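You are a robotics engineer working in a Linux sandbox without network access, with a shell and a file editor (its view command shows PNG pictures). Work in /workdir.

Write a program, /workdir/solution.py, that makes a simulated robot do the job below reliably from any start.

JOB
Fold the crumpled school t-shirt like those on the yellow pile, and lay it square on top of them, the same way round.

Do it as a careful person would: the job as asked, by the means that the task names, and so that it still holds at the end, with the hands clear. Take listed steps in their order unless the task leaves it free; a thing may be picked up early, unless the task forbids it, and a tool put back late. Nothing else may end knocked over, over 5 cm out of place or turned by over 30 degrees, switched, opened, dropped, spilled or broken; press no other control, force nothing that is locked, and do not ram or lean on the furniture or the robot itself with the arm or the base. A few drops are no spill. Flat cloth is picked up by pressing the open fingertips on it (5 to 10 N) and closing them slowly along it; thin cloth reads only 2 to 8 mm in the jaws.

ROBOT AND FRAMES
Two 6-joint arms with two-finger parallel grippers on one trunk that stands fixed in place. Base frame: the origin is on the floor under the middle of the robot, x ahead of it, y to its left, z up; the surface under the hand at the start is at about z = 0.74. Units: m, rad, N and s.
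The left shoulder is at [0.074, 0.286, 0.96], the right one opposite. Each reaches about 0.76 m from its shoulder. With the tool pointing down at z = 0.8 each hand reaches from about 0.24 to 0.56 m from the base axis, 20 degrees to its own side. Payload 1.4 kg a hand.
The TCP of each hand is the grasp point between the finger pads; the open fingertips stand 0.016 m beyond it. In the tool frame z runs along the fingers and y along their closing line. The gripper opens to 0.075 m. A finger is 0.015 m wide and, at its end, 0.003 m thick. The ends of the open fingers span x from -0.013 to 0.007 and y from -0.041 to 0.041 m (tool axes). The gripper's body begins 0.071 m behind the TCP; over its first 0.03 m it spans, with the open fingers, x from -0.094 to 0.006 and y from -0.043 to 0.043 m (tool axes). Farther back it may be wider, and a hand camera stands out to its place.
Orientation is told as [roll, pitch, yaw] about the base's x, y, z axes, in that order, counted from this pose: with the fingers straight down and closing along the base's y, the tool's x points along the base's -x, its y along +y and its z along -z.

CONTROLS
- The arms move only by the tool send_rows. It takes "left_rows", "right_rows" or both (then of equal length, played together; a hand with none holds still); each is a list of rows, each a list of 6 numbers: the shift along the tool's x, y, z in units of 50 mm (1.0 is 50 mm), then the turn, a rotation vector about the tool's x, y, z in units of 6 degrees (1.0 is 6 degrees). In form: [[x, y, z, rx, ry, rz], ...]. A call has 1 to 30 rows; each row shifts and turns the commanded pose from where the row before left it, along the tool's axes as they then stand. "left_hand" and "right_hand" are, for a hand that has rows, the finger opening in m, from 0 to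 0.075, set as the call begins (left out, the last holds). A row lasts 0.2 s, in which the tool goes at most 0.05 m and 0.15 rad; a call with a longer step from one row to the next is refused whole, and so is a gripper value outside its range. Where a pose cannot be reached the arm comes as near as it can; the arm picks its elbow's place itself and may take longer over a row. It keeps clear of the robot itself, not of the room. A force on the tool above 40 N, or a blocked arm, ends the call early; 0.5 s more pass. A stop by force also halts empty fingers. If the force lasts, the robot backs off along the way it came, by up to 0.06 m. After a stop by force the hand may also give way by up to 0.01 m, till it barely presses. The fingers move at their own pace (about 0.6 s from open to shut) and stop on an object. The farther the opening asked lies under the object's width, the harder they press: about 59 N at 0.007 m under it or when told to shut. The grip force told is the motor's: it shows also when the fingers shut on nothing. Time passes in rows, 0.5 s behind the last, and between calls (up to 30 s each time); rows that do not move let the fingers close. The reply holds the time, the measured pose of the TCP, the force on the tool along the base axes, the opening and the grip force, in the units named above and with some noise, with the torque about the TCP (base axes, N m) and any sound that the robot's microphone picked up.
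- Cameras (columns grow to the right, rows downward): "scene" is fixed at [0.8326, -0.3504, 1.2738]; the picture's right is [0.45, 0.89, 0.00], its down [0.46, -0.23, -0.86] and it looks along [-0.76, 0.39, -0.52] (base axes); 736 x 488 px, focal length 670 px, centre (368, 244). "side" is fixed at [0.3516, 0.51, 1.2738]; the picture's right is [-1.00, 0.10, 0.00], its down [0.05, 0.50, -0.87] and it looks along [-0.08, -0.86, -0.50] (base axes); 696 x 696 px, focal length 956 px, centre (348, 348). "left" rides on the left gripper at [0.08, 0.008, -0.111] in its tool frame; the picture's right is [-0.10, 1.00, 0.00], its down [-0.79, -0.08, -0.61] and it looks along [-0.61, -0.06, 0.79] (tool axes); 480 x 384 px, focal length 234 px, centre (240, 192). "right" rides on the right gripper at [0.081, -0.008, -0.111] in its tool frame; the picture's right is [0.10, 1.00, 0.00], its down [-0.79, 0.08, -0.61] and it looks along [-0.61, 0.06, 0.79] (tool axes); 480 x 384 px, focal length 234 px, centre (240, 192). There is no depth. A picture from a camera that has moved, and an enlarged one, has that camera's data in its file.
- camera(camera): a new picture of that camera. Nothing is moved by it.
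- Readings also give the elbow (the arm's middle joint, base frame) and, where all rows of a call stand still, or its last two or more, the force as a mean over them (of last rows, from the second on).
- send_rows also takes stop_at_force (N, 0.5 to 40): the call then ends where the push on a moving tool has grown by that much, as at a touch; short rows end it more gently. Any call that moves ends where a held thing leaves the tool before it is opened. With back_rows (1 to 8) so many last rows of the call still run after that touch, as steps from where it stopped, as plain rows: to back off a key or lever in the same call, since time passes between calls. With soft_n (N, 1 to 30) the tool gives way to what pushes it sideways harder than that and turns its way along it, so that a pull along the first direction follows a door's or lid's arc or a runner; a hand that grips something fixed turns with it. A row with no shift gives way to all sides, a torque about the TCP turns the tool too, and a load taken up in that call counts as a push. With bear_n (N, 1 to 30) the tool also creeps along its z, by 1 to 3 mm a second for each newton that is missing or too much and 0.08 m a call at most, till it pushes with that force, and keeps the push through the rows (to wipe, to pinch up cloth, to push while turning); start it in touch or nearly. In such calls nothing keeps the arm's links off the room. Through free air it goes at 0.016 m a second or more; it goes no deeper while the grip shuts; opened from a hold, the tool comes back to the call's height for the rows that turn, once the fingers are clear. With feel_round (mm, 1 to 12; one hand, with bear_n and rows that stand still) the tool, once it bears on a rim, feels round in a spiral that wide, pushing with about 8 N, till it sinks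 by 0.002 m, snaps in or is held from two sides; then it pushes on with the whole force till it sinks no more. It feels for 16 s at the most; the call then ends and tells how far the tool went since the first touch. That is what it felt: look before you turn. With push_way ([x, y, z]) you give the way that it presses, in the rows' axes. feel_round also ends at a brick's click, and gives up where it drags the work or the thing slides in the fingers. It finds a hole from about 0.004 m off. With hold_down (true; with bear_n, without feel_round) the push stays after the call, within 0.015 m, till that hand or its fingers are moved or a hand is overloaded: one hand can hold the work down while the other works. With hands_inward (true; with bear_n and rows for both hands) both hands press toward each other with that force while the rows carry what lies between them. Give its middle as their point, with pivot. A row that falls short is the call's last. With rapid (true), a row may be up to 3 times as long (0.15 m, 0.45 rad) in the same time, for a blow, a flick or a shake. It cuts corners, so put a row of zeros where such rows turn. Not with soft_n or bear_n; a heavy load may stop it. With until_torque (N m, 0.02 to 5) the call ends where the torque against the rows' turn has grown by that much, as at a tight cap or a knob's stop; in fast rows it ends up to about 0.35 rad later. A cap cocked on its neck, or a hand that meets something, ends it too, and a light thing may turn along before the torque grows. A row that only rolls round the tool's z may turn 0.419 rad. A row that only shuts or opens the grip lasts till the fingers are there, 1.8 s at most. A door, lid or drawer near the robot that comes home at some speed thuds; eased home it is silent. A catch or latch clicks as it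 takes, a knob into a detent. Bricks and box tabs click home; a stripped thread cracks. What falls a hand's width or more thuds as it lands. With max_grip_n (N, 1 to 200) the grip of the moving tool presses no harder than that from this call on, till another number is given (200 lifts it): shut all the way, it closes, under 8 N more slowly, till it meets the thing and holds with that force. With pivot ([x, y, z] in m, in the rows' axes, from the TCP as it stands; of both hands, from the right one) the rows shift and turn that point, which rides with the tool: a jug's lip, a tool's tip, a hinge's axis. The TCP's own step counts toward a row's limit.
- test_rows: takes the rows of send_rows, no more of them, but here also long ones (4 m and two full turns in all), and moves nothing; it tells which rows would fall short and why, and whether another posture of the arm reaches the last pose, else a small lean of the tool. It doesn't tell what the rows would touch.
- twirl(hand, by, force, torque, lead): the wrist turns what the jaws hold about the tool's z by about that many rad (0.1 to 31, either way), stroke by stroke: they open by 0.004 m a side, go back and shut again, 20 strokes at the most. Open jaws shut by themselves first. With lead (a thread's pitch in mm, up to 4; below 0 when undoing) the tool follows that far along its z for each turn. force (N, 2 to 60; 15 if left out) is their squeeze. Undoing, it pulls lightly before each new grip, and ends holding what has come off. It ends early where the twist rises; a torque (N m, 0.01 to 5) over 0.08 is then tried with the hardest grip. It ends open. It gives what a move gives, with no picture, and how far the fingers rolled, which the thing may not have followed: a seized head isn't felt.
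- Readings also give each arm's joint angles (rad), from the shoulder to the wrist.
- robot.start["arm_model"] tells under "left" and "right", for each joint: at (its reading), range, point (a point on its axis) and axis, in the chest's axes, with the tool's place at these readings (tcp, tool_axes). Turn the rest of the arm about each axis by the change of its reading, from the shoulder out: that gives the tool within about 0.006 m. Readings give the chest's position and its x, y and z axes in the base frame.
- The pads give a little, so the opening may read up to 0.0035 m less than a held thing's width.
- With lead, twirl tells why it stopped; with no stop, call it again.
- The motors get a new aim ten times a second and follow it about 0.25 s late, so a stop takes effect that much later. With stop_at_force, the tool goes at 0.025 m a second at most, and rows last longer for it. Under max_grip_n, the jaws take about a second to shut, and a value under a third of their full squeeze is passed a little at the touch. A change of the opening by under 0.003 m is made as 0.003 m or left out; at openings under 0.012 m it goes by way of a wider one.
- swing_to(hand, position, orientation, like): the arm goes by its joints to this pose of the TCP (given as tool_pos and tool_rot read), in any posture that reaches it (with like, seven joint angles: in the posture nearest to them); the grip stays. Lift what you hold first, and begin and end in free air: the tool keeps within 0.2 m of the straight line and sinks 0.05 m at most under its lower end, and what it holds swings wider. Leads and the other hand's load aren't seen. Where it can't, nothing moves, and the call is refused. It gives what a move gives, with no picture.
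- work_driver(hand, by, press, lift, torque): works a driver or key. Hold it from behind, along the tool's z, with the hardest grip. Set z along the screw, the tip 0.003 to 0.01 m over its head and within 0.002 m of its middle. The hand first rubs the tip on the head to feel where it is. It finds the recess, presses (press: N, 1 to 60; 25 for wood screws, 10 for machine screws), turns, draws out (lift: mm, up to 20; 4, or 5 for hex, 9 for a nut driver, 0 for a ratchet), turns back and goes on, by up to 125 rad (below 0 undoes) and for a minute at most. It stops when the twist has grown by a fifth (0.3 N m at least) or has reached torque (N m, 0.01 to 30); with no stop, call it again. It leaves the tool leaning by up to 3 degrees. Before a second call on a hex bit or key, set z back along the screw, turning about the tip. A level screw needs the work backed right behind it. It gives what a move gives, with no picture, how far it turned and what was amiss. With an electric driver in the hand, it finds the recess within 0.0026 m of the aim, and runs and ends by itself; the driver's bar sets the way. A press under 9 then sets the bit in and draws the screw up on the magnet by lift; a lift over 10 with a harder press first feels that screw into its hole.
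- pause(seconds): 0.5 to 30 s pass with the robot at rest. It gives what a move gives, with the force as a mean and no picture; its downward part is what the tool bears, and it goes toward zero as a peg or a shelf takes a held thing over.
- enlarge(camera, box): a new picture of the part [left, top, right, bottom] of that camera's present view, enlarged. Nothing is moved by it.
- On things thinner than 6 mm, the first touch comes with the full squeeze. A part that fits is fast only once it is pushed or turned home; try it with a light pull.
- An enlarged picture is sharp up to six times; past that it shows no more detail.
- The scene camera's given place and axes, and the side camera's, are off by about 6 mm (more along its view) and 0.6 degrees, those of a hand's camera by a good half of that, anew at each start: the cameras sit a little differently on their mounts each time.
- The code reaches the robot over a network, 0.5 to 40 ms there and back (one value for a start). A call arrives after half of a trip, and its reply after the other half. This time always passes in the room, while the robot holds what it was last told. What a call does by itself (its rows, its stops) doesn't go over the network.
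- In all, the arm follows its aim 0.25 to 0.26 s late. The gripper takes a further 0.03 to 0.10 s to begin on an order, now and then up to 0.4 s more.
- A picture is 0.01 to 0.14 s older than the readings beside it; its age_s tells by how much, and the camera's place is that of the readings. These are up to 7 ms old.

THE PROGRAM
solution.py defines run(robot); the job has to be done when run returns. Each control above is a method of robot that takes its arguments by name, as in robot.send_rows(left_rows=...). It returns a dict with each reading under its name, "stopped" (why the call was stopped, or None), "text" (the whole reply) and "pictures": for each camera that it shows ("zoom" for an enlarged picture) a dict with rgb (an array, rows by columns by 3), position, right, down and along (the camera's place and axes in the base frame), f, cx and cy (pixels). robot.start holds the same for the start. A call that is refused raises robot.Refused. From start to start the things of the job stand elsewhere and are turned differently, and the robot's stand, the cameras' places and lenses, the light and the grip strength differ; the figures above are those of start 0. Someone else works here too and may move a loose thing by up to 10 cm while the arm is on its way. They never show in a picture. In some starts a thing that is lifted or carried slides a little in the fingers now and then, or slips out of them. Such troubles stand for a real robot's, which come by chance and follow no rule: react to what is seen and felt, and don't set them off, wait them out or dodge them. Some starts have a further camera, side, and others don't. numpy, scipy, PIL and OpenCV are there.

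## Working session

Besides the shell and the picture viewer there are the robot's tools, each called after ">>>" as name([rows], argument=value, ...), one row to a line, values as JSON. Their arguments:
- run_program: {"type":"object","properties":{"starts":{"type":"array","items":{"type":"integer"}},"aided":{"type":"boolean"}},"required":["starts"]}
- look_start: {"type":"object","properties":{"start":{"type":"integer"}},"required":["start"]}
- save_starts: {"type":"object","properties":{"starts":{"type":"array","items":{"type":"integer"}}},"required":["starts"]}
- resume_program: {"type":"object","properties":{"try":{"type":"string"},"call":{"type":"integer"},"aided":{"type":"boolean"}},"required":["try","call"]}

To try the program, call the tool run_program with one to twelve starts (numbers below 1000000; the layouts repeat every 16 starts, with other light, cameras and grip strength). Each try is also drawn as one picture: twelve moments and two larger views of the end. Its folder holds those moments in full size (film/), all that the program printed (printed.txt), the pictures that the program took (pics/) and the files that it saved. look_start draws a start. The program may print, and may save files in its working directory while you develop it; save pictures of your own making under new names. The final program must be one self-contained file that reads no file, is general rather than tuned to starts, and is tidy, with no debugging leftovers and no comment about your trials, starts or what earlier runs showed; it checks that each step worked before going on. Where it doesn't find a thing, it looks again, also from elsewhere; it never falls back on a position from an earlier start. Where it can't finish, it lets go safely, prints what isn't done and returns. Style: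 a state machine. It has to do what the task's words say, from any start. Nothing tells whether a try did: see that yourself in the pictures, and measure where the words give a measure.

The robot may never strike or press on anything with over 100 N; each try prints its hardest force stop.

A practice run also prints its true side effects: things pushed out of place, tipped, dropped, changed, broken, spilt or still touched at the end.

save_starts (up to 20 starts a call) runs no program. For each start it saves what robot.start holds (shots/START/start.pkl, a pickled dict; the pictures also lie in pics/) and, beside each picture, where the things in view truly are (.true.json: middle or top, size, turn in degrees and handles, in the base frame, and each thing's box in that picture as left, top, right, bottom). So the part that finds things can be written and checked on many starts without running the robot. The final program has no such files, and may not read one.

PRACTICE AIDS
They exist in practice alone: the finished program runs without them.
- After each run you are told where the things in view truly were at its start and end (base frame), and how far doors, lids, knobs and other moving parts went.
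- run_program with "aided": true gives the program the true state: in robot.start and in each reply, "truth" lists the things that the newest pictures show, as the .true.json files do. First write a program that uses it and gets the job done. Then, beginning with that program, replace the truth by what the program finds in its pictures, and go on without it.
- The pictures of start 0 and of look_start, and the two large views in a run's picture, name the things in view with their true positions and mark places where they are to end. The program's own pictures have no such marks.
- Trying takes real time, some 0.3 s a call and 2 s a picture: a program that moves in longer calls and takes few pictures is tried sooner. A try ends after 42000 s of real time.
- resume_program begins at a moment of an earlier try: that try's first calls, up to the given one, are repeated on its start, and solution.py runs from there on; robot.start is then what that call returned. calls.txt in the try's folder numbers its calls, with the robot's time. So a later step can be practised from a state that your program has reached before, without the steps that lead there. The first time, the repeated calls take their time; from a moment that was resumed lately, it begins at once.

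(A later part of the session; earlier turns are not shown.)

```bash
cd /workdir && cat dev/src/00_head* dev/src/10_arm* dev/src/30_move*
```

```text
"""Folds a crumpled t-shirt like those on the pile, and lays it square on top of them.

The hand cameras map the table and tell the arms' errors. The shirt is opened out by hanging it from its corners,
and laid flat with its badge up. Both sides are tucked beneath it and the lower half is rolled under; the packet
is slid into line with the pile and drawn up onto it. After every step the shirt is looked at again, and the shape
that it is found in decides which state comes next.
"""
import collections
import copy
import itertools
import re
import time

import cv2
import numpy as np
from scipy import ndimage, optimize
from scipy.spatial import distance
from scipy.spatial.transform import Rotation, Slerp

# ---------------------------------------------------------------- the arms

TABLE = 0.74
SIDE = {'left': 1.0, 'right': -1.0}
OTHER = {'left': 'right', 'right': 'left'}
UP = np.array([0.0, 0.0, 1.0])
DOWN = np.diag([-1.0, 1.0, -1.0])
UPPER, FORE, FORE_BEND, WRIST, HAND, HAND_OFFSET = 0.264, 0.2522, 0.240, 0.0739, 0.1665, 0.0436
LIMITS = np.array([[-2.0, -1.536, 0.0, -1.536, -1.536, -2.059], [2.0, 2.059, 2.75, 1.536, 1.536, 2.059]])
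FINGERTIP = np.array([-0.003, 0.0, 0.016])
HAND_CAMERA = np.array([0.08, 0.0, -0.111])
SHELF = np.array([[-0.15, -0.445, 0.79], [0.172, 0.445, 0.872]])
OPEN = 0.075
# Spheres round the arm: link (the tool, the wrist, the forearm, the upper arm), centre in its axes, radius.
JAW_BALLS = [(-0.02, 0.014, 0.02, 0.008), (0.005, 0.041, 0.01, 0.007), (-0.008, 0.067, -0.053, 0.007),
             (-0.087, 0.06, -0.06, 0.007), (-0.045, 0.022, -0.075, 0.028)]
LINK_BALLS = [(0, -0.099, -0.08, 0.007), (0, -0.046, -0.143, 0.031), (0, -0.047, -0.172, 0.033),
              (0, 0.005, -0.122, 0.013), (0, 0.033, -0.119, 0.013), (0, 0.061, -0.117, 0.013),
              (0, 0.087, -0.117, 0.018), (1, -0.068, 0.081, 0.035), (1, -0.067, 0.049, 0.032),
              (1, -0.005, 0.015, 0.047), (2, -0.007, 0.252, 0.048), (2, 0, 0.206, 0.038), (2, -0.01, 0.155, 0.033),
              (2, -0.012, 0.11, 0.03), (2, -0.045, 0.036, 0.077), (2, -0.019, 0, 0.065), (3, 0.011, 0.22, 0.044),
              (3, 0.015, 0.155, 0.033), (3, 0, 0.105, 0.041), (3, 0, 0.04, 0.048), (3, -0.008, -0.022, 0.062)]
BALLS = np.array([(0, x, side * y, z, radius) for x, y, z, radius in JAW_BALLS for side in (1, -1)]
                 + [(link, x, 0, z, radius) for link, x, z, radius in LINK_BALLS])
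FINGERS, GRIPPER, WHOLE_HAND, UPPER_ARM = slice(4), slice(17), slice(20), slice(26, None)
CLEARANCE = 0.008
# Spread of the arm's errors: six joint zeros, the wrist's give under the gripper's weight, the camera's mount.
ERROR_SPREAD = np.r_[np.radians([0.5, 0.25, 0.25, 2.7, 1.5, 2.1, 0.45]), [0.003] * 3, np.radians([0.28] * 3)]
MID_REACH = np.array([0.45, 0.3, 0.9])


def unit(v):
    v = np.asarray(v, float)
    return v / np.maximum(np.linalg.norm(v, axis=-1, keepdims=True), 1e-9)


def dot(a, b):
    return (a * b).sum(-1)


def heading(angle):
    return np.stack([np.cos(angle), np.sin(angle)], -1)


def bearing(v):
    return np.arctan2(v[..., 1], v[..., 0])


def across(v):
    return np.stack([-v[..., 1], v[..., 0]], -1)


def wrap(angle, period=2 * np.pi):
    return (angle + period / 2) % period - period / 2


def at(xy, z):
    xy = np.asarray(xy, float)[..., :2]
    return np.concatenate([xy, np.broadcast_to(np.asarray(z, float), xy.shape[:-1])[..., None]], -1)


def resampled(wanted, known, rows):
    """Rows that belong to known marks, interpolated at the wanted ones."""
    return np.stack([np.interp(wanted, known, column) for column in rows.T], -1)


def turn(vector):
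    vector = np.asarray(vector, float)
    return Rotation.from_rotvec(vector.reshape(-1, 3)).as_matrix().reshape(vector.shape + (3,))


def shoulder_axis(hand):
    return np.array([0.06, 0.3 * SIDE[hand], 0.96])


def nearer_hand(xy):
    return min(SIDE, key=lambda hand: np.linalg.norm(xy[:2] - shoulder_axis(hand)[:2]))


def posed(yaw, lean=(0.0, 0.0)):
    """Fingers down and turned by yaw, then swung by the length of lean towards its direction."""
    yaw = np.asarray(yaw, float)
    return turn(at(-across(np.asarray(lean, float)), 0.0)) @ turn(yaw[..., None] * UP) @ DOWN


def forward(hand, q):
    """Tool place and axes for joint angles, with the joints' places and axes."""
    out, side = at(heading(q[..., 0]), 0.0), at(across(heading(q[..., 0])), 0.0)

    def link(angle):
        return np.sin(angle)[..., None] * out + np.cos(angle)[..., None] * UP

    pitch = q[..., 1:4].sum(-1)
    base = shoulder_axis(hand) + 0 * out
    shoulder = base + 0.02 * out
    elbow = shoulder + UPPER * link(q[..., 1])
    wrist = elbow + FORE * link(q[..., 1] + q[..., 2] - FORE_BEND)
    centre = wrist + WRIST * link(pitch)
    hinge = link(pitch + np.pi / 2)
    z = np.cos(q[..., 4:5]) * link(pitch) + np.sin(q[..., 4:5]) * side
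    x = np.cos(q[..., 5:6]) * hinge + np.sin(q[..., 5:6]) * np.cross(z, hinge)
    places = np.stack([base, shoulder, elbow, wrist, centre, centre], -2)
    axes = np.stack([UP + 0 * out, side, side, side, hinge, z], -2)
    return centre + HAND * z + HAND_OFFSET * x, np.stack([x, np.cross(z, x), z], -1), places, axes


def inverse(hand, p, R):
    """Joint angles for a tool pose, and how far they stay inside the arm's range."""
    x, z = R[..., 0], R[..., 2]
    w = p - HAND * z - HAND_OFFSET * x - shoulder_axis(hand)
    swing = bearing(w)
    out, side = at(heading(swing), 0.0), at(across(heading(swing)), 0.0)
    pitch = wrap(np.arctan2(dot(z, out), z[..., 2]) - 2.2) + 2.2
    r = np.hypot(w[..., 0], w[..., 1]) - 0.02 - WRIST * np.sin(pitch)
    h = w[..., 2] - WRIST * np.cos(pitch)
    span = np.hypot(r, h)
    bend = np.arccos(np.clip((span ** 2 - UPPER ** 2 - FORE ** 2) / (2 * UPPER * FORE), -1, 1))
    shoulder = np.arctan2(r, h) - np.arctan2(FORE * np.sin(bend), UPPER + FORE * np.cos(bend))
    hinge = np.cos(pitch)[..., None] * out - np.sin(pitch)[..., None] * UP
    q = np.stack([swing, shoulder, bend + FORE_BEND, pitch - shoulder - bend - FORE_BEND,
                  np.arcsin(np.clip(dot(z, side), -1, 1)), np.arctan2(dot(np.cross(hinge, x), z), dot(hinge, x))], -1)
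    inside = np.minimum(q - LIMITS[0], LIMITS[1] - q).min(-1)
    return q, np.minimum(inside, 10 * (UPPER + FORE - span))


def balls(hand, q):
    """Centres of the spheres that enclose the arm."""
    p, R, places, axes = forward(hand, q)
    parts, side = [p[..., None, :] + BALLS[GRIPPER, 1:4] @ np.swapaxes(R, -1, -2)], axes[..., 1:2, :]
    for link in (1, 2, 3):
        start, own = places[..., 4 - link, None, :], BALLS[BALLS[:, 0] == link]
        way = unit(places[..., 5 - link, None, :] - start)
        parts.append(start + own[:, 1:2] * np.cross(side, way) + own[:, 3:4] * way)
    return np.concatenate(parts, -2)


def gap_between(one, two, these=slice(None), those=slice(None)):
    """The least distance between these spheres of one arm and those of another."""
    one, two = one[..., these, :].astype(np.float32), two[..., those, :].astype(np.float32)
    squares = dot(one, one)[..., None] + dot(two, two)[..., None, :] - 2 * one @ np.swapaxes(two, -1, -2)
    return ((np.sqrt(np.abs(squares)) - BALLS[those, 4].astype(np.float32)).min(-1) - BALLS[these, 4]).min(-1)


def own_gap(hand, q, relief):
    """Least distance of the hand from the shelf, the mast, its own upper arm, and what a map of heights holds."""
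    centres = balls(hand, q)
    near, size = centres[..., WHOLE_HAND, :], BALLS[WHOLE_HAND, 4]
    shelf = np.linalg.norm(np.maximum(np.maximum(SHELF[0] - near, near - SHELF[1]), 0), axis=-1) - size
    mast = np.linalg.norm(centres[..., :2] - [-0.03, 0.0], axis=-1) - BALLS[:, 4] - 0.03
    ground = near[..., 2] - size - ROOM.sample(relief, near, 0) - 0.004
    ground[..., FINGERS] += 0.06
    arm = gap_between(centres, centres, GRIPPER, UPPER_ARM)
    return np.minimum(np.minimum(shelf.min(-1), mast.min(-1)), np.minimum(ground.min(-1), arm))


def shelf_distance(xy):
    return np.linalg.norm(np.maximum(np.maximum(SHELF[0, :2] - xy, xy - SHELF[1, :2]), 0), axis=-1)


def strain(hand, tips):
    """How hard fingertip places are for a hand: nothing when they are easy, and steeply rising beyond its reach."""
    radius, height = np.linalg.norm(tips[..., :2] - shoulder_axis(hand)[:2], axis=-1), tips[..., 2] - TABLE
    farthest = np.interp(height, [0, 0.05, 0.1, 0.3, 0.45, 0.6], [0.68, 0.72, 0.75, 0.76, 0.72, 0.62])
    faults = (radius - farthest, np.interp(height, [0.3, 0.5], [0.18, 0.225]) - radius,
              np.interp(height, [0.1, 0.3], [0.065, 0.035]) - shelf_distance(tips[..., :2]))
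    return (radius - np.clip(radius, 0.3, 0.5)) ** 2 + 10 * np.maximum(faults, 0).sum(0)


def crowding(tips):
    """How near each hand's fingertips come to the line of the other arm."""
    total = 0
    for hand in SIDE:
        base = shoulder_axis(hand)[:2]
        arm, other = tips[hand][..., :2] - base, tips[OTHER[hand]][..., :2] - base
        gap = np.linalg.norm(other - arm * np.clip(dot(other, arm) / dot(arm, arm), 0, 1)[..., None], axis=-1)
        total = total + 15 * np.maximum(0.22 - gap, 0) ** 2
    return total


def route_strain(tips):
    """How hard it is for both hands to go through their places together."""
    return (crowding(tips) + sum(strain(hand, places) for hand, places in tips.items())).sum(-1)


def crease_strain(ends, leans=(-0.14, -0.1, -0.05, 0, 0.05, 0.1, 0.14)):
    """How hard it is to pinch the ends of a crease, where the wrists may stand off along it only, by these lengths."""
    total = route_strain(ends)
    for hand, tip in ends.items():
        reach, away = tip[..., :2] - shoulder_axis(hand)[:2], unit(tip - ends[OTHER[hand]])[..., :2]
        costs = [5 * np.maximum(np.linalg.norm(reach + lean * away, axis=-1) - 0.47, 0) + 12 * lean ** 2
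                 for lean in leans]
        total = total + np.min(costs, 0).sum(-1)
    return total


def joint_effects(hand, p, R):
    """How an error of each joint, and the wrist's give, shift and turn the tool."""
    _, _, places, axes = forward(hand, inverse(hand, p, R)[0])
    effects = np.concatenate([np.cross(axes, p[..., None, :] - places), axes], -1)
    lever = places[..., 4, :] + 0.047 * R[..., 2] - places[..., 3, :]
    torque = dot(axes[..., 3, :], np.cross(lever, -11.8 * UP))
    return np.concatenate([effects, effects[..., 3:4, :] * torque[..., None, None]], -2)


def error_basis(hand, p, R):
    """How each of the arm's errors shifts and turns the tool (or its camera); at mid reach its place reads true."""
    joints = joint_effects(hand, p, R)
    joints[..., :3] -= joint_effects(hand, MID_REACH * [1, SIDE[hand], 1], DOWN)[:, :3]
    tool = np.swapaxes(R, -1, -2)
    mount = np.concatenate([np.concatenate([tool, 0 * tool], -1),
                            np.concatenate([np.cross(tool, -(R @ HAND_CAMERA)[..., None, :]), tool], -1)], -2)
    return np.swapaxes(np.concatenate([joints, mount], -2), -1, -2)


class Arm:
    """One arm: its commanded pose, and the map between poses as read and true fingertip poses."""

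    def __init__(self, hand, reading):
        self.hand = hand
        self.errors = np.zeros(len(ERROR_SPREAD))
        self.note(reading)
        self.aim = self.read
        self.unsure = True
        self.holding = False
        self.white = None
        self.relief = np.full(ROOM.shape, TABLE)

    def note(self, reading):
        angles = reading[self.hand + '_tool_rot']
        self.read = np.array(reading[self.hand + '_tool_pos']), Rotation.from_euler('xyz', angles).as_matrix() @ DOWN
        self.width, self.push = reading[self.hand + '_width'], reading[self.hand + '_force'][2]

    def _offset(self, p, R):
        return error_basis(self.hand, p, R)[..., :7] @ self.errors[:7]

    def true(self, p, R):
        d = self._offset(p, R)
        R = turn(d[..., 3:]) @ R
        return p + d[..., :3] + R @ FINGERTIP, R

    def command(self, tip, R):
        p = tip - R @ FINGERTIP
        aim = p, R
        for _ in range(2):
            d = self._offset(*aim)
            aim = p - d[..., :3], turn(-d[..., 3:]) @ R
        return aim

    def solve(self, tip, R):
        """Joint angles for true fingertip poses and their slack: below zero a pose cannot be taken."""
        tip, R = np.broadcast_arrays(tip[..., None], R)
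        q, inside = inverse(self.hand, *self.command(tip[..., 0], R))
        inside = np.minimum(inside, LIMITS[1, 3] - q[..., 3] - 0.06 / np.maximum(q[..., 2] - FORE_BEND, 0.25))
        return q, np.minimum(inside - 0.05, 10 * own_gap(self.hand, q, self.relief))

    def is_near(self, p, R):
        return np.linalg.norm(self.read[0] - p) < 0.012 and Rotation.from_matrix(self.read[1].T @ R).magnitude() < 0.2

    @property
    def pose(self):
        return self.true(*self.aim)

    @property
    def tip(self):
        return self.true(*self.read)[0]

    @property
    def joints(self):
        return inverse(self.hand, *self.aim)[0]

    @property
    def balls(self):
        return balls(self.hand, self.joints)

    def axes_along(self, first, tips, yaws, tilts, firm, other):
        """Tool axes for a path: in reach, clear of the other arm, steady, near these yaws and tilts."""
        leans, shares = np.radians(np.r_[-20:91:10, -15:31:15, -15:31:15]), np.repeat([0, 0.5, 1], [12, 4, 4])
        outward = unit(tips[:, :2] - shoulder_axis(self.hand)[:2])
        turns = np.repeat(np.radians(np.arange(-120, 121, 15)), len(leans))
        leans = shares[:, None] * tilts[:, None] + leans[:, None] * outward[:, None]
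        leans = np.tile(leans, (len(turns) // len(shares), 1))
        options = posed(yaws[:, None] + turns, leans)
        joints, slack = self.solve(tips[:, None], options)
        costs = 100 * np.maximum(0.02 - slack, 0) + 0.6 * np.maximum(0.8 - joints[..., 2], 0)
        costs += 0.3 * ((leans - tilts[:, None]) ** 2).sum(-1) + firm * turns ** 2
        if other is not None:
            near = slack > -0.05
            other = np.broadcast_to(other, (len(tips),) + other.shape[-2:])
            gaps = gap_between(balls(self.hand, joints[near]), other[near.nonzero()[0]])
            costs[near] += 10 * np.maximum(0.025 - gaps, 0) + 300 * np.maximum(CLEARANCE - gaps, 0)
        totals, before, choices = np.zeros(1), self.solve(tips[0], first)[0][None], []
        for q, cost in zip(joints, costs):
            steps = totals[:, None] + distance.cdist(before[:, 3:], q[:, 3:], 'sqeuclidean')
            choices.append(steps.argmin(0))
            totals, before = steps.min(0) + cost, q
        picks = [totals.argmin()]
        for choice in choices[:0:-1]:
            picks.append(choice[picks[-1]])
        return options[np.arange(len(tips)), picks[::-1]]

# ---------------------------------------------------------------- moving

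# The radius of gyration of the folded shirt.
GYRATION = 0.08
# Openings of shut fingers: below the first they have lost the cloth, and above the second they have it safely.
EMPTY, FIRM = 0.0011, 0.0016
PARKED = {hand: np.array([0.25 * side, 0.0, 1.75, 1.35, 0.0, 0.0]) for hand, side in SIDE.items()}
< truncated lines 327-490 >
...d].holding]
        parked = {**now, **{hand: PARKED[hand] for hand in free}}

        def aside(posture, swing, lift):
            return {hand: q + np.array([swing * SIDE[hand], -lift, 0, lift / 2, 0, 0]) * (hand in free)
                    for hand, q in posture.items()}

        def legs(one, two):
            return [[two]] + [[{**one, hand: two[hand]}, two] for hand in SIDE]

        plans = legs(now, last) + [out + back for out in legs(now, parked) for back in legs(parked, last)]
        for detour in ((0.15, 0), (0.4, 0), (0, 0.25), (0.3, 0.25)):
            leave, come = aside(now, *detour), aside(last, *detour)
            plans += [[leave, last], [come, last], [leave, come, last]]
        aims = min((self._passage([now] + plan) for plan in plans), key=rating)[1]
        self.play({hand: aim for hand, aim in aims.items() if hand in goals or np.ptp(aim[0], axis=0).max() > 0.01},
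                  step=0.07, swing=0.26, rapid=True, **options)

    def _passage(self, postures):
        """The cost of going through postures of both arms without sinking low, and the commanded poses on the way."""
        shares, aims, ways, faults = np.linspace(0, 1, 17)[:, None], {}, {}, 0
        for hand, arm in self.arms.items():
            q = np.concatenate([one[hand] + shares * (two[hand] - one[hand])
                                for one, two in zip(postures, postures[1:])])
            places, axes = forward(hand, q)[:2]
            places[:, 2] = np.maximum(places[:, 2], min(places[0, 2], places[-1, 2], TABLE + 0.18))
            aims[hand], (ways[hand], inside) = (places[1:], axes[1:]), inverse(hand, places, axes)
            faults += shortfall(np.minimum(own_gap(hand, ways[hand], arm.relief), inside / 10), 0.002)
        gaps = gap_between(*(balls(hand, ways[hand]) for hand in SIDE))
        length = np.abs(np.diff(np.hstack(list(ways.values())), axis=0)).max(1).sum()
        return length + 1500 * (faults + shortfall(gaps, CLEARANCE)) + 100 * shortfall(gaps, 0.025), aims

    def stand_aside(self, hands):
        """Park empty hands high up before their own shoulders."""
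        self.rise(hands)
        self.travel({hand: PARKED[hand] for hand in hands})

    def rise(self, hands, height=TABLE + 0.11, **options):
        """Lift hands straight out of the cloth."""
        low = [hand for hand in hands if self.arms[hand].pose[0][2] < height - 0.01]
        if low:
            self.carry({hand: at(self.arms[hand].pose[0], height) for hand in low}, **options)

    def let_go(self, hands, opening=0.03):
        if hands:
            self.stay(hands, grip={hand: opening for hand in hands}, touching=True)
            self.rise(hands)

    def view(self, hand):
        view = View(hand, self.robot.camera(camera=hand)['pictures'][hand], self.arms)
        if self.arms[hand].white is not None:
            view.classify(self.arms[hand].white)
        return view

    def _lookouts(self, hand):
        """Many high postures of an arm, with the place and axes of its camera."""
        if hand not in self.lookouts:
            q = np.random.default_rng(0).uniform([-1.1, -0.5, 0.6, 0.9, -0.6, -1.95], [1.1, 0.9, 1.9, 1.46, 0.6, 1.95],
                                                 (9000, 6))
            p, R = forward(hand, q)[:2]
            good = (p[:, 2] > TABLE + 0.2) & (R[:, 2, 2] < -0.7) & (np.abs(p[:, 1]) < 0.66)
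            good &= own_gap(hand, q, self.arms[hand].relief) > 0.02
            side = SIDE[hand]
            axes = np.array([[-0.1 * side, 0.995, 0], [-0.785, -0.079 * side, -0.615], [-0.612, -0.061 * side, 0.789]])
            self.lookouts[hand] = q[good], p[good] + R[good] @ HAND_CAMERA, axes @ np.swapaxes(R[good], 1, 2)
        return self.lookouts[hand]

    def _best_lookout(self, hand, points, known, other, taken, focus):
        """The posture whose picture adds the most to what is known of these points, and shows all those in focus."""
        def gain(shown):
            return np.maximum(shown - known, 0).mean(1) + 0.3 * shown[:, focus].min(1, initial=1)

        q, places, axes = self._lookouts(hand)
        rays = points - places[:, None]
        local = rays @ np.swapaxes(axes, 1, 2)
        slopes = local[..., :2] / np.maximum(local[..., 2:], 1e-3) * [SIDE[hand], 1]
        cells = np.clip(slopes * 50 + 60, 0, 119).astype(int)
        clear = np.zeros((120, 120), np.uint8)
        clear[23:98, 13:108] = 1
        cv2.fillPoly(clear, [(GRIPPER_OUTLINE * 50 + 60).astype(np.int32)], 0)
        quality = grown(clear, -3)[cells[..., 1], cells[..., 0]] * (0.4 - 0.6 * unit(rays)[..., 2] ** 3)
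        effort = np.abs(q - self.arms[hand].joints).max(1)
        for view in taken:
            effort += 10 * (np.linalg.norm(places - view.lens.position, axis=1) < 0.1)
        order = np.argsort(0.03 * effort - gain(quality))[:150]
        ways, room = unit(rays[order]), other - places[order, None]
        hidden = (np.linalg.norm(np.cross(ways[:, :, None], room[:, None]), axis=-1) < BALLS[:, 4] + 0.025).any(-1)
        quality = quality[order] * ~hidden
        score = gain(quality) - 0.03 * effort[order]
        score += 10 * np.minimum(gap_between(balls(hand, q[order]), other) - 0.04, 0)
        return q[order[np.argmax(score)]], quality[np.argmax(score)]

    def look(self, points, hands=tuple(SIDE), rounds=3, least=1):
        """Views from empty hands that together show these points; if several are asked for, all show the middle."""
        self.rise(hands)
        known, views = np.zeros(len(points)), []
        focus = np.linalg.norm(points - points.mean(0), axis=1) < 0.08 * (least > 1)
        for _ in range(rounds):
            goals, expected = {}, known
            for hand in sorted(hands, key=lambda name: -SIDE[name] * points[:, 1].mean()):
                other = OTHER[hand]
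                if other in goals:
                    body = balls(other, goals[other])
                elif other in hands:
                    body = balls(other, PARKED[other])
                else:
                    body = self.arms[other].balls
                goals[hand], quality = self._best_lookout(hand, points, 0.8 * expected, body, views, focus)
                expected = np.maximum(expected, quality)
            self.travel(goals, grip={hand: OPEN for hand in hands}, hold=3)
            for view in map(self.view, hands):
                views.append(view)
                shown = ndimage.map_coordinates(view.clear, view.lens.project(points)[:, ::-1].T, order=0)
                known = np.maximum(known, shown * (0.4 - 0.6 * unit(points - view.lens.position)[:, 2] ** 3))
            if (known > 0.45).mean() >= 0.97 and len(views) >= least:
                break
        self.bundle.add(views)
        return views

    def pinch_poses(self, hand, spot, closing, slant, goal, turning, onwards, z):
        """Tool axes that reach a spot with level fingertips, best first; their joints (read, then true) and costs.

        The tool is to turn by so much on its way to a goal, or else to go onwards by a list of (shift, tilt).
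        """
        yaws = np.radians(np.arange(0, 360, 15)) + bearing(closing)
        yaws, leans = (a.ravel() for a in np.meshgrid(yaws, np.radians(np.arange(-45, 46, 5))))
        R = posed(yaws, heading(yaws) * leans[:, None])
        cost = 1.5 * leans ** 2 + (wrap(yaws + np.pi / 2 - bearing(closing), np.pi) / slant) ** 2
        useful = (cost < 20) & (inverse(hand, at(spot, z + 0.05), R)[1] > -0.3)
        R, cost = R[useful], cost[useful]
        shifts, tilts = map(np.array, zip((0 * UP, (0, 0)), (0.07 * UP, (0, 0)), *onwards))
        tips, axes = at(spot, z) + shifts, turn(at(-across(tilts), 0.0)) @ R[:, None]
        q, slack = self.arms[hand].solve(tips, axes)
        base = shoulder_axis(hand)[:2]
        roll = q[:, 0, 5] - turning + (0 if goal is None else bearing(goal[:2] - base) - bearing(spot - base))
        cost += (0.05 * (q[:, 0, 5] ** 2 + roll ** 2) + 5 * np.maximum(np.abs(roll) - 1.9, 0)
                 - 4 * np.clip(slack, -0.5, 0).sum(1))
        order = np.argsort(cost)
        order = order[slack[order, :2].min(1) > 0][:40]
        true = inverse(hand, tips - axes[order] @ FINGERTIP, axes[order])[0]
        return R[order], np.concatenate([q[order], true], 1), cost[order]

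    def choose(self, grips, slant=0.6, goals=None, turning=0.0, onwards=(), z=TABLE):
        """The best (spot, tool axes) for one or both hands at their (spot, way inwards), and the cost."""
        poses = [self.pinch_poses(hand, spot, across(inward), slant, goals and goals[hand], turning, onwards, z)
                 for hand, (spot, inward) in grips.items()]
        axes, joints, costs = zip(*poses)
        total = costs[0]
        if len(grips) > 1:
            one, two = grips
            gaps = gap_between(balls(one, joints[0][:, None]), balls(two, joints[1][None]))
            total = costs[0][:, None] + costs[1] + 120 * np.maximum(0.032 - gaps.min(-1), 0)
            total[gaps[..., :2].min(-1) < CLEARANCE] = np.inf
        if not np.isfinite(total).any():
            return None, np.inf
        picks = np.unravel_index(total.argmin(), total.shape)
        return {hand: (grips[hand][0], own[pick]) for hand, own, pick in zip(grips, axes, picks)}, total.min()

    def press(self, grasps, opening, force, z=TABLE, top=0.025):
        """Bring open fingertips over each (spot, axes), and press them on the cloth."""
        self.rise(list(grasps), z + 0.07)
        above = {hand: self.arms[hand].solve(at(spot, z + 0.07), R)[0] for hand, (spot, R) in grasps.items()}
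        idle = [hand for hand in SIDE if hand not in grasps and not self.arms[hand].holding]
        if idle:
            above[idle[0]] = PARKED[idle[0]]
        self.travel(above, grip={hand: opening for hand in grasps})
        self.bear(grasps, force, z, top)

    def bear(self, grasps, force, z, top):
        """Come down from the top of the cloth to a height, and bear on it till the push shows."""
        self.glide({hand: ([at(spot, z + top), at(spot, z + 0.004)], [R, R]) for hand, (spot, R) in grasps.items()},
                   step=0.025, touching=True)
        for _ in range(3):
            self.stay(grasps, 2, bear_n=force, touching=True)
            if min(self.arms[hand].push for hand in grasps) > 0.6 * force:
                break
        for hand in grasps:
            arm = self.arms[hand]
            arm.aim = at(arm.aim[0], arm.read[0][2] - 0.001 * force), arm.aim[1]

    def pinch(self, grasps, centre, opening=0.04, top=0.025, z=TABLE, least=FIRM):
        """Press open fingertips on the cloth and close them; a hand that gets too little tries again, farther in."""
        if grasps is None:
            raise Setback('the shirt is out of reach')
        self.press(grasps, opening, 6, z, top)
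        for last in (False, True):
            self.stay(grasps, grip={hand: 0.0 for hand in grasps}, max_grip_n=50, touching=True)
            for hand in grasps:
                self.arms[hand].holding = self.arms[hand].width > (EMPTY if last else least)
            grasps = {hand: (spot + 0.007 * unit(centre - spot), R)
                      for hand, (spot, R) in grasps.items() if not self.arms[hand].holding}
            if not grasps:
                return
            if last:
                raise Setback('the fingers shut on nothing')
            self.glide({hand: (at(spot, z + top), R) for hand, (spot, R) in grasps.items()}, hold=2,
                       grip={hand: opening for hand in grasps})
            self.bear(grasps, 9, z, top)

    def level_axes(self, hand, tips, turns, left):
        """Tool axes that keep both fingertips level through as many points as they can, turning so; and their cost.

        It costs what is given in left to stop at a point.
        """
        yaws = np.radians(np.arange(0, 360, 10))[:, None, None] + turns[:, None]
        leans = np.radians(np.arange(-48, 49, 4))
        R = posed(yaws + 0 * leans, heading(yaws) * leans[:, None])
        q, slack = self.arms[hand].solve(tips[:, None], R)
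        slack[:, 0] = np.minimum(slack[:, 0], self.arms[hand].solve(tips[0] + 0.06 * UP, R[:, 0])[1])
        costs = np.where(slack > 0, 0.5 * leans ** 2 + 0.03 * q[..., 5] ** 2 + 2 * np.maximum(0.1 - slack, 0), np.inf)
        totals = np.maximum.accumulate(costs.min(2), 1) + left
        yaw, last = np.unravel_index(totals.argmin(), totals.shape)
        return R[yaw, np.arange(len(tips)), costs[yaw].argmin(1)][:last + 1], totals.min()

    def shove(self, frames, z, force, ahead=0.0):
        """Slide the packet through frames under one open hand, so far ahead of its middle; returns the last reached."""
        turns, options = np.unwrap([frames[0].angle_to(frame) for frame in frames]), []
        left = np.linalg.norm([frames[-1].origin - frame.origin for frame in frames], axis=1)
        left += 0.1 * np.abs(turns[-1] - turns)
        shift = frames[0].local(frames[-1].origin)
        limits = (-0.065, -0.042), (0.05, 0.042)
        lever = np.clip(-GYRATION ** 2 * turns[-1] * across(shift) / (shift @ shift + 1e-5), *limits)
        lever += ahead * shift / (np.linalg.norm(shift) + 0.005)
        for hand, offset in itertools.product(SIDE, (0, 0.02, 0.04, 0.06, 0.1)):
            hold = np.clip(lever + offset * unit(frames[-1].local(shoulder_axis(hand))), *limits)
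            tips = at([frame.place(hold) for frame in frames], z)
            stops = 10 * left + (left > 0) + 2 * (left > 0.8 * left[0]) + offset * (3 + 60 * (left[0] - left))
            axes, cost = self.level_axes(hand, tips, turns, stops)
            options.append((cost, hand, tips[:len(axes)], axes))
        hand, tips, axes = min(options, key=rating)[1:]
        self.trace('shove', hand, len(tips), len(frames), np.r_[yaw_and_lean(axes[0])], np.r_[yaw_and_lean(axes[-1])], 'hold', frames[0].local(tips[0]), tips[-1], round(turns[-1], 2), shift)  # DEV
        if len(tips) < 2:
            raise Setback('the folded shirt is out of reach')
        self.press({hand: (tips[0, :2], axes[0])}, OPEN, force, z, 0.035)
        sunk = self.arms[hand].pose[0][2] - z
        self.glide({hand: (tips[1:] + sunk * UP, axes[1:])}, step=0.03, swing=0.12, bear_n=force, touching=True)
        lag = np.clip(at(tips[-1] - self.arms[hand].tip, 0.0), -0.015, 0.015)
        self.glide({hand: (tips[-1] + sunk * UP + lag, axes[-1])}, bear_n=force, touching=True)
        self.rise([hand], z + 0.11, firm=2)
        return frames[len(tips) - 1]


def shortfall(gaps, wanted):
    """By how much the gaps on a way fall below what is wanted, and below those at its ends."""
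    return max(min(wanted, gaps[0], gaps[-1]) - gaps.min(), 0)


def yaw_and_lean(R):
    """The yaw and lean from which posed gives these tool axes."""
    lean = unit(R[:2, 2]) * np.arctan2(np.linalg.norm(R[:2, 2]), -R[2, 2])
    return bearing(-(turn(at(across(lean), 0.0)) @ R)[:, 0]), lean
```

```bash
cd /workdir && sed -n 1,178p dev/src/30_move.py
```

```text
# ---------------------------------------------------------------- moving

# The radius of gyration of the folded shirt.
GYRATION = 0.08
# Openings of shut fingers: below the first they have lost the cloth, and above the second they have it safely.
EMPTY, FIRM = 0.0011, 0.0016
PARKED = {hand: np.array([0.25 * side, 0.0, 1.75, 1.35, 0.0, 0.0]) for hand, side in SIDE.items()}


class Setback(Exception):
    """A step did not work out; the job lets go and takes stock anew."""


class Hands:
    """Moves both arms along true fingertip poses and takes their pictures."""

    def __init__(self, robot):
        self.robot = robot
        self.arms = {hand: Arm(hand, robot.start) for hand in SIDE}
        self.lookouts, self.bundle, self.time = {}, None, 0.0

    def __getitem__(self, hand):
        return self.arms[hand]

    def send(self, aims, grip=None, touching=False, **options):
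        """Play commanded poses, one a row, and check the hold; returns how many ran, up to one that fell short."""
        length = len(next(iter(aims.values()))[0])
        for first in range(0, length, 30):
            call = dict(options)
            for hand, (places, axes) in aims.items():
                arm = self.arms[hand]
                p = np.r_[[arm.aim[0]], places[first:first + 30]]
                R = np.r_[[arm.aim[1]], axes[first:first + 30]]
                shifts = np.einsum('nji,nj->ni', R[:-1], np.diff(p, axis=0)) / 0.05
                turns = Rotation.from_matrix(np.swapaxes(R[:-1], 1, 2) @ R[1:]).as_rotvec() / np.radians(6)
                call[hand + '_rows'] = np.hstack([shifts, turns]).tolist()
                if grip and hand in grip:
                    call[hand + '_hand'] = float(grip[hand])
                    arm.holding &= grip[hand] == 0
            try:
                reply = self.robot.send_rows(**call)
            except self.robot.Refused as refusal:
                raise Setback('a move was refused: %s' % refusal)
            self.time = reply['time']
            for hand, (places, axes) in aims.items():
                self.arms[hand].aim = places[:first + 30][-1], axes[:first + 30][-1]
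            for arm in self.arms.values():
                arm.note(reply)
            short = re.search(r'row (\d+)', ' '.join(note for name, note in reply.items() if 'out of reach' in name))
            self.trace_call(call, reply)  # DEV
            if short or reply['stopped'] or first + 30 >= length:
                for hand in aims:
                    self._follow(self.arms[hand], bool(short or reply['stopped']), touching)
            for arm in self.arms.values():
                if arm.holding and arm.width < EMPTY:
                    arm.holding = False
                    raise Setback('the shirt slipped from the fingers')
            if reply['stopped']:
                raise Setback('a move was stopped: %s' % reply['stopped'])
            if short:
                return first + int(short[1])
        return length

    @staticmethod
    def _follow(arm, cut_short, touching):
        """Keep the commanded pose in step with the robot's, which a stop or a push shifts."""
        if touching and not cut_short:
            arm.unsure = True
            return
        share = 1.0 if cut_short or arm.unsure else 0.4
        lag = Rotation.from_matrix(arm.read[1] @ arm.aim[1].T).as_rotvec()
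        arm.aim = arm.aim[0] + share * (arm.read[0] - arm.aim[0]), turn(share * lag) @ arm.aim[1]
        arm.unsure = cut_short

    def play(self, aims, step=0.048, swing=0.145, hold=0, skips=4, **options):
        """Follow commanded poses, slower near full stretch; a few that fall short are skipped."""
        paths, costs = {}, []
        for hand, (places, axes) in aims.items():
            aim = self.arms[hand].aim
            paths[hand] = places, turns = np.r_[[aim[0]], places], Rotation.from_matrix(np.r_[[aim[1]], axes])
            bends = np.maximum(inverse(hand, places, turns.as_matrix())[0][:, 2] - FORE_BEND, 0.2)
            costs += [np.linalg.norm(np.diff(places, axis=0), axis=1) / step,
                      (turns[:-1].inv() * turns[1:]).magnitude() / swing, np.abs(np.diff(1 / bends)) / 0.3]
        clock = np.r_[0, np.cumsum(np.max(costs, 0) + 1e-6)]
        ticks = np.r_[np.linspace(0, clock[-1], int(np.ceil(clock[-1])) + 1)[1:], [clock[-1]] * hold]
        rows = {hand: (resampled(ticks, clock, places), Slerp(clock, turns)(ticks).as_matrix())
                for hand, (places, turns) in paths.items()}
        done = self.send(rows, **options)
        arrived = all(self.arms[hand].is_near(places[-1], axes[-1]) for hand, (places, axes) in rows.items())
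        if done < len(ticks) - hold and not arrived:
            if not skips:
                raise Setback('a move fell short')
            onwards = min(done + 1, len(ticks) - 1)
            self.play({hand: (places[onwards:], axes[onwards:]) for hand, (places, axes) in rows.items()},
                      step, swing, hold, skips - 1, **options)

    def glide(self, paths, **options):
        """Follow true fingertip poses."""
        self.play({hand: self.arms[hand].command(np.reshape(tips, (-1, 3)), np.reshape(axes, (-1, 3, 3)))
                   for hand, (tips, axes) in paths.items()}, **options)

    def stay(self, hands, rows=1, **options):
        aims = {hand: tuple(np.repeat(half[None], rows, 0) for half in self.arms[hand].aim) for hand in hands}
        self.send(aims, **options)

    def course(self, hand, points, turns, tilts, firm, other):
        """Fingertip poses through points, turned and tilted about as given; exactly so if firm is None."""
        pose = self.arms[hand].pose
        points = np.r_[[pose[0]], np.reshape(points, (-1, 3))]
        shares = np.linspace(0, 1, len(points))[1:]
        yaw, tilt = yaw_and_lean(pose[1])
        turns = np.r_[0, turns * shares if np.isscalar(turns) else turns]
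        tilts = np.r_[[tilt], np.broadcast_to(tilts, (len(shares), 2))]
        marks = np.linspace(0, len(shares), 3 * len(shares) + 1)[1:]
        path = resampled(marks, np.arange(len(points)), np.c_[points, turns, tilts])
        tips, yaws, tilts = path[:, :3], yaw + path[:, 3], path[:, 4:]
        if firm is None:
            return tips, posed(yaws, tilts)
        return tips, self.arms[hand].axes_along(pose[1], tips, yaws, tilts, firm, other)

    def carry(self, routes, turns=0.0, tilts=(0.0, 0.0), firm=0.3, leans=None, **options):
        """Take the fingertips through points; the tools turn, and tilt from their leans, as the reach allows."""
        paths, order = {}, list(routes)
        for hand in order + order[:-1]:
            other = self.arms[OTHER[hand]]
            body = None if other.hand in routes else other.balls
            if other.hand in paths:
                body = balls(other.hand, other.solve(*paths[other.hand])[0])
            wanted = tilts + leans[hand] if leans else tilts
            paths[hand] = self.course(hand, routes[hand], turns, wanted, firm, body)
        self.glide(paths, **options)

    def hang(self, goals, shares=(0.05, 0.35, 0.75, 1), rises=(0.25, 0.6, 0.9, 1)):
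        """Lift the shirt with both hands to two places, never drawing them farther apart than at either end."""
        tips = {hand: arm.tip for hand, arm in self.arms.items()}
        middle, line = (tips['left'] + tips['right']) / 2, (tips['left'] - tips['right'])[:2]
        new_middle, new_line = (goals['left'] + goals['right']) / 2, (goals['left'] - goals['right'])[:2]
        swing = wrap(bearing(new_line) - np.pi / 2) - wrap(bearing(line) - np.pi / 2)
        shares, rises = np.array(shares), np.array(rises)
        halves = (np.linalg.norm(line) * (1 - shares) + np.linalg.norm(new_line) * shares) / 2
        centres = middle[:2] + shares[:, None] * (new_middle - middle)[:2]
        offsets = halves[:, None] * heading(bearing(line) + shares * swing)
        self.carry({hand: at(centres + side * offsets, tips[hand][2] + rises * (goals[hand][2] - tips[hand][2]))
                    for hand, side in SIDE.items()}, swing * shares, firm=0.05)

    def lay_crease(self, routes, out, tilt=0.6, leans=None):
        """Bring a held crease down along routes, tilt it outwards, and leave it with a stroke that flattens it."""
        tilts = -out * np.minimum(np.linspace(0, tilt + 0.2, len(routes['left'])), tilt)[:, None]
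        self.carry(routes, tilts=tilts, firm=6, leans=leans, step=0.04)
        self.stay(routes, grip={hand: 0.025 for hand in routes}, touching=True)
        stroke = at(np.outer([0.02, 0.025], out), [0.012, 0.09])
        self.carry({hand: route[-1] + stroke for hand, route in routes.items()},
                   tilts=tilts[-1], firm=2, leans=leans, step=0.04)

    def stretch(self, longest):
        """Draw the hands apart step by step till the cloth holds them back; returns the length between them."""
        left, right = self.arms['left'], self.arms['right']
        line = unit(left.tip - right.tip)
        lag = 0.0
        while lag < 0.014 and np.linalg.norm(left.tip - right.tip) < longest:
            wider = {hand: self.arms[hand].pose[0] + 0.018 * side * line for hand, side in SIDE.items()}
            self.carry(wider, touching=True)
            lag = (left.aim[0] - left.read[0] - right.aim[0] + right.read[0]) @ line
        left.unsure = right.unsure = False
        return np.linalg.norm(left.tip - right.tip) - 0.3 * lag

    def travel(self, goals, **options):
        """Go by the joints to joint angles, on the shortest of several ways that keeps the arms clear."""
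        now = {hand: arm.joints for hand, arm in self.arms.items()}
        last = {**now, **goals}
        free = [hand for hand in SIDE if not self.arms[hand].holding]
        parked = {**now, **{hand: PARKED[hand] for hand in free}}

        def aside(posture, swing, lift):
            return {hand: q + np.array([swing * SIDE[hand], -lift, 0, lift / 2, 0, 0]) * (hand in free)
                    for hand, q in posture.items()}
```

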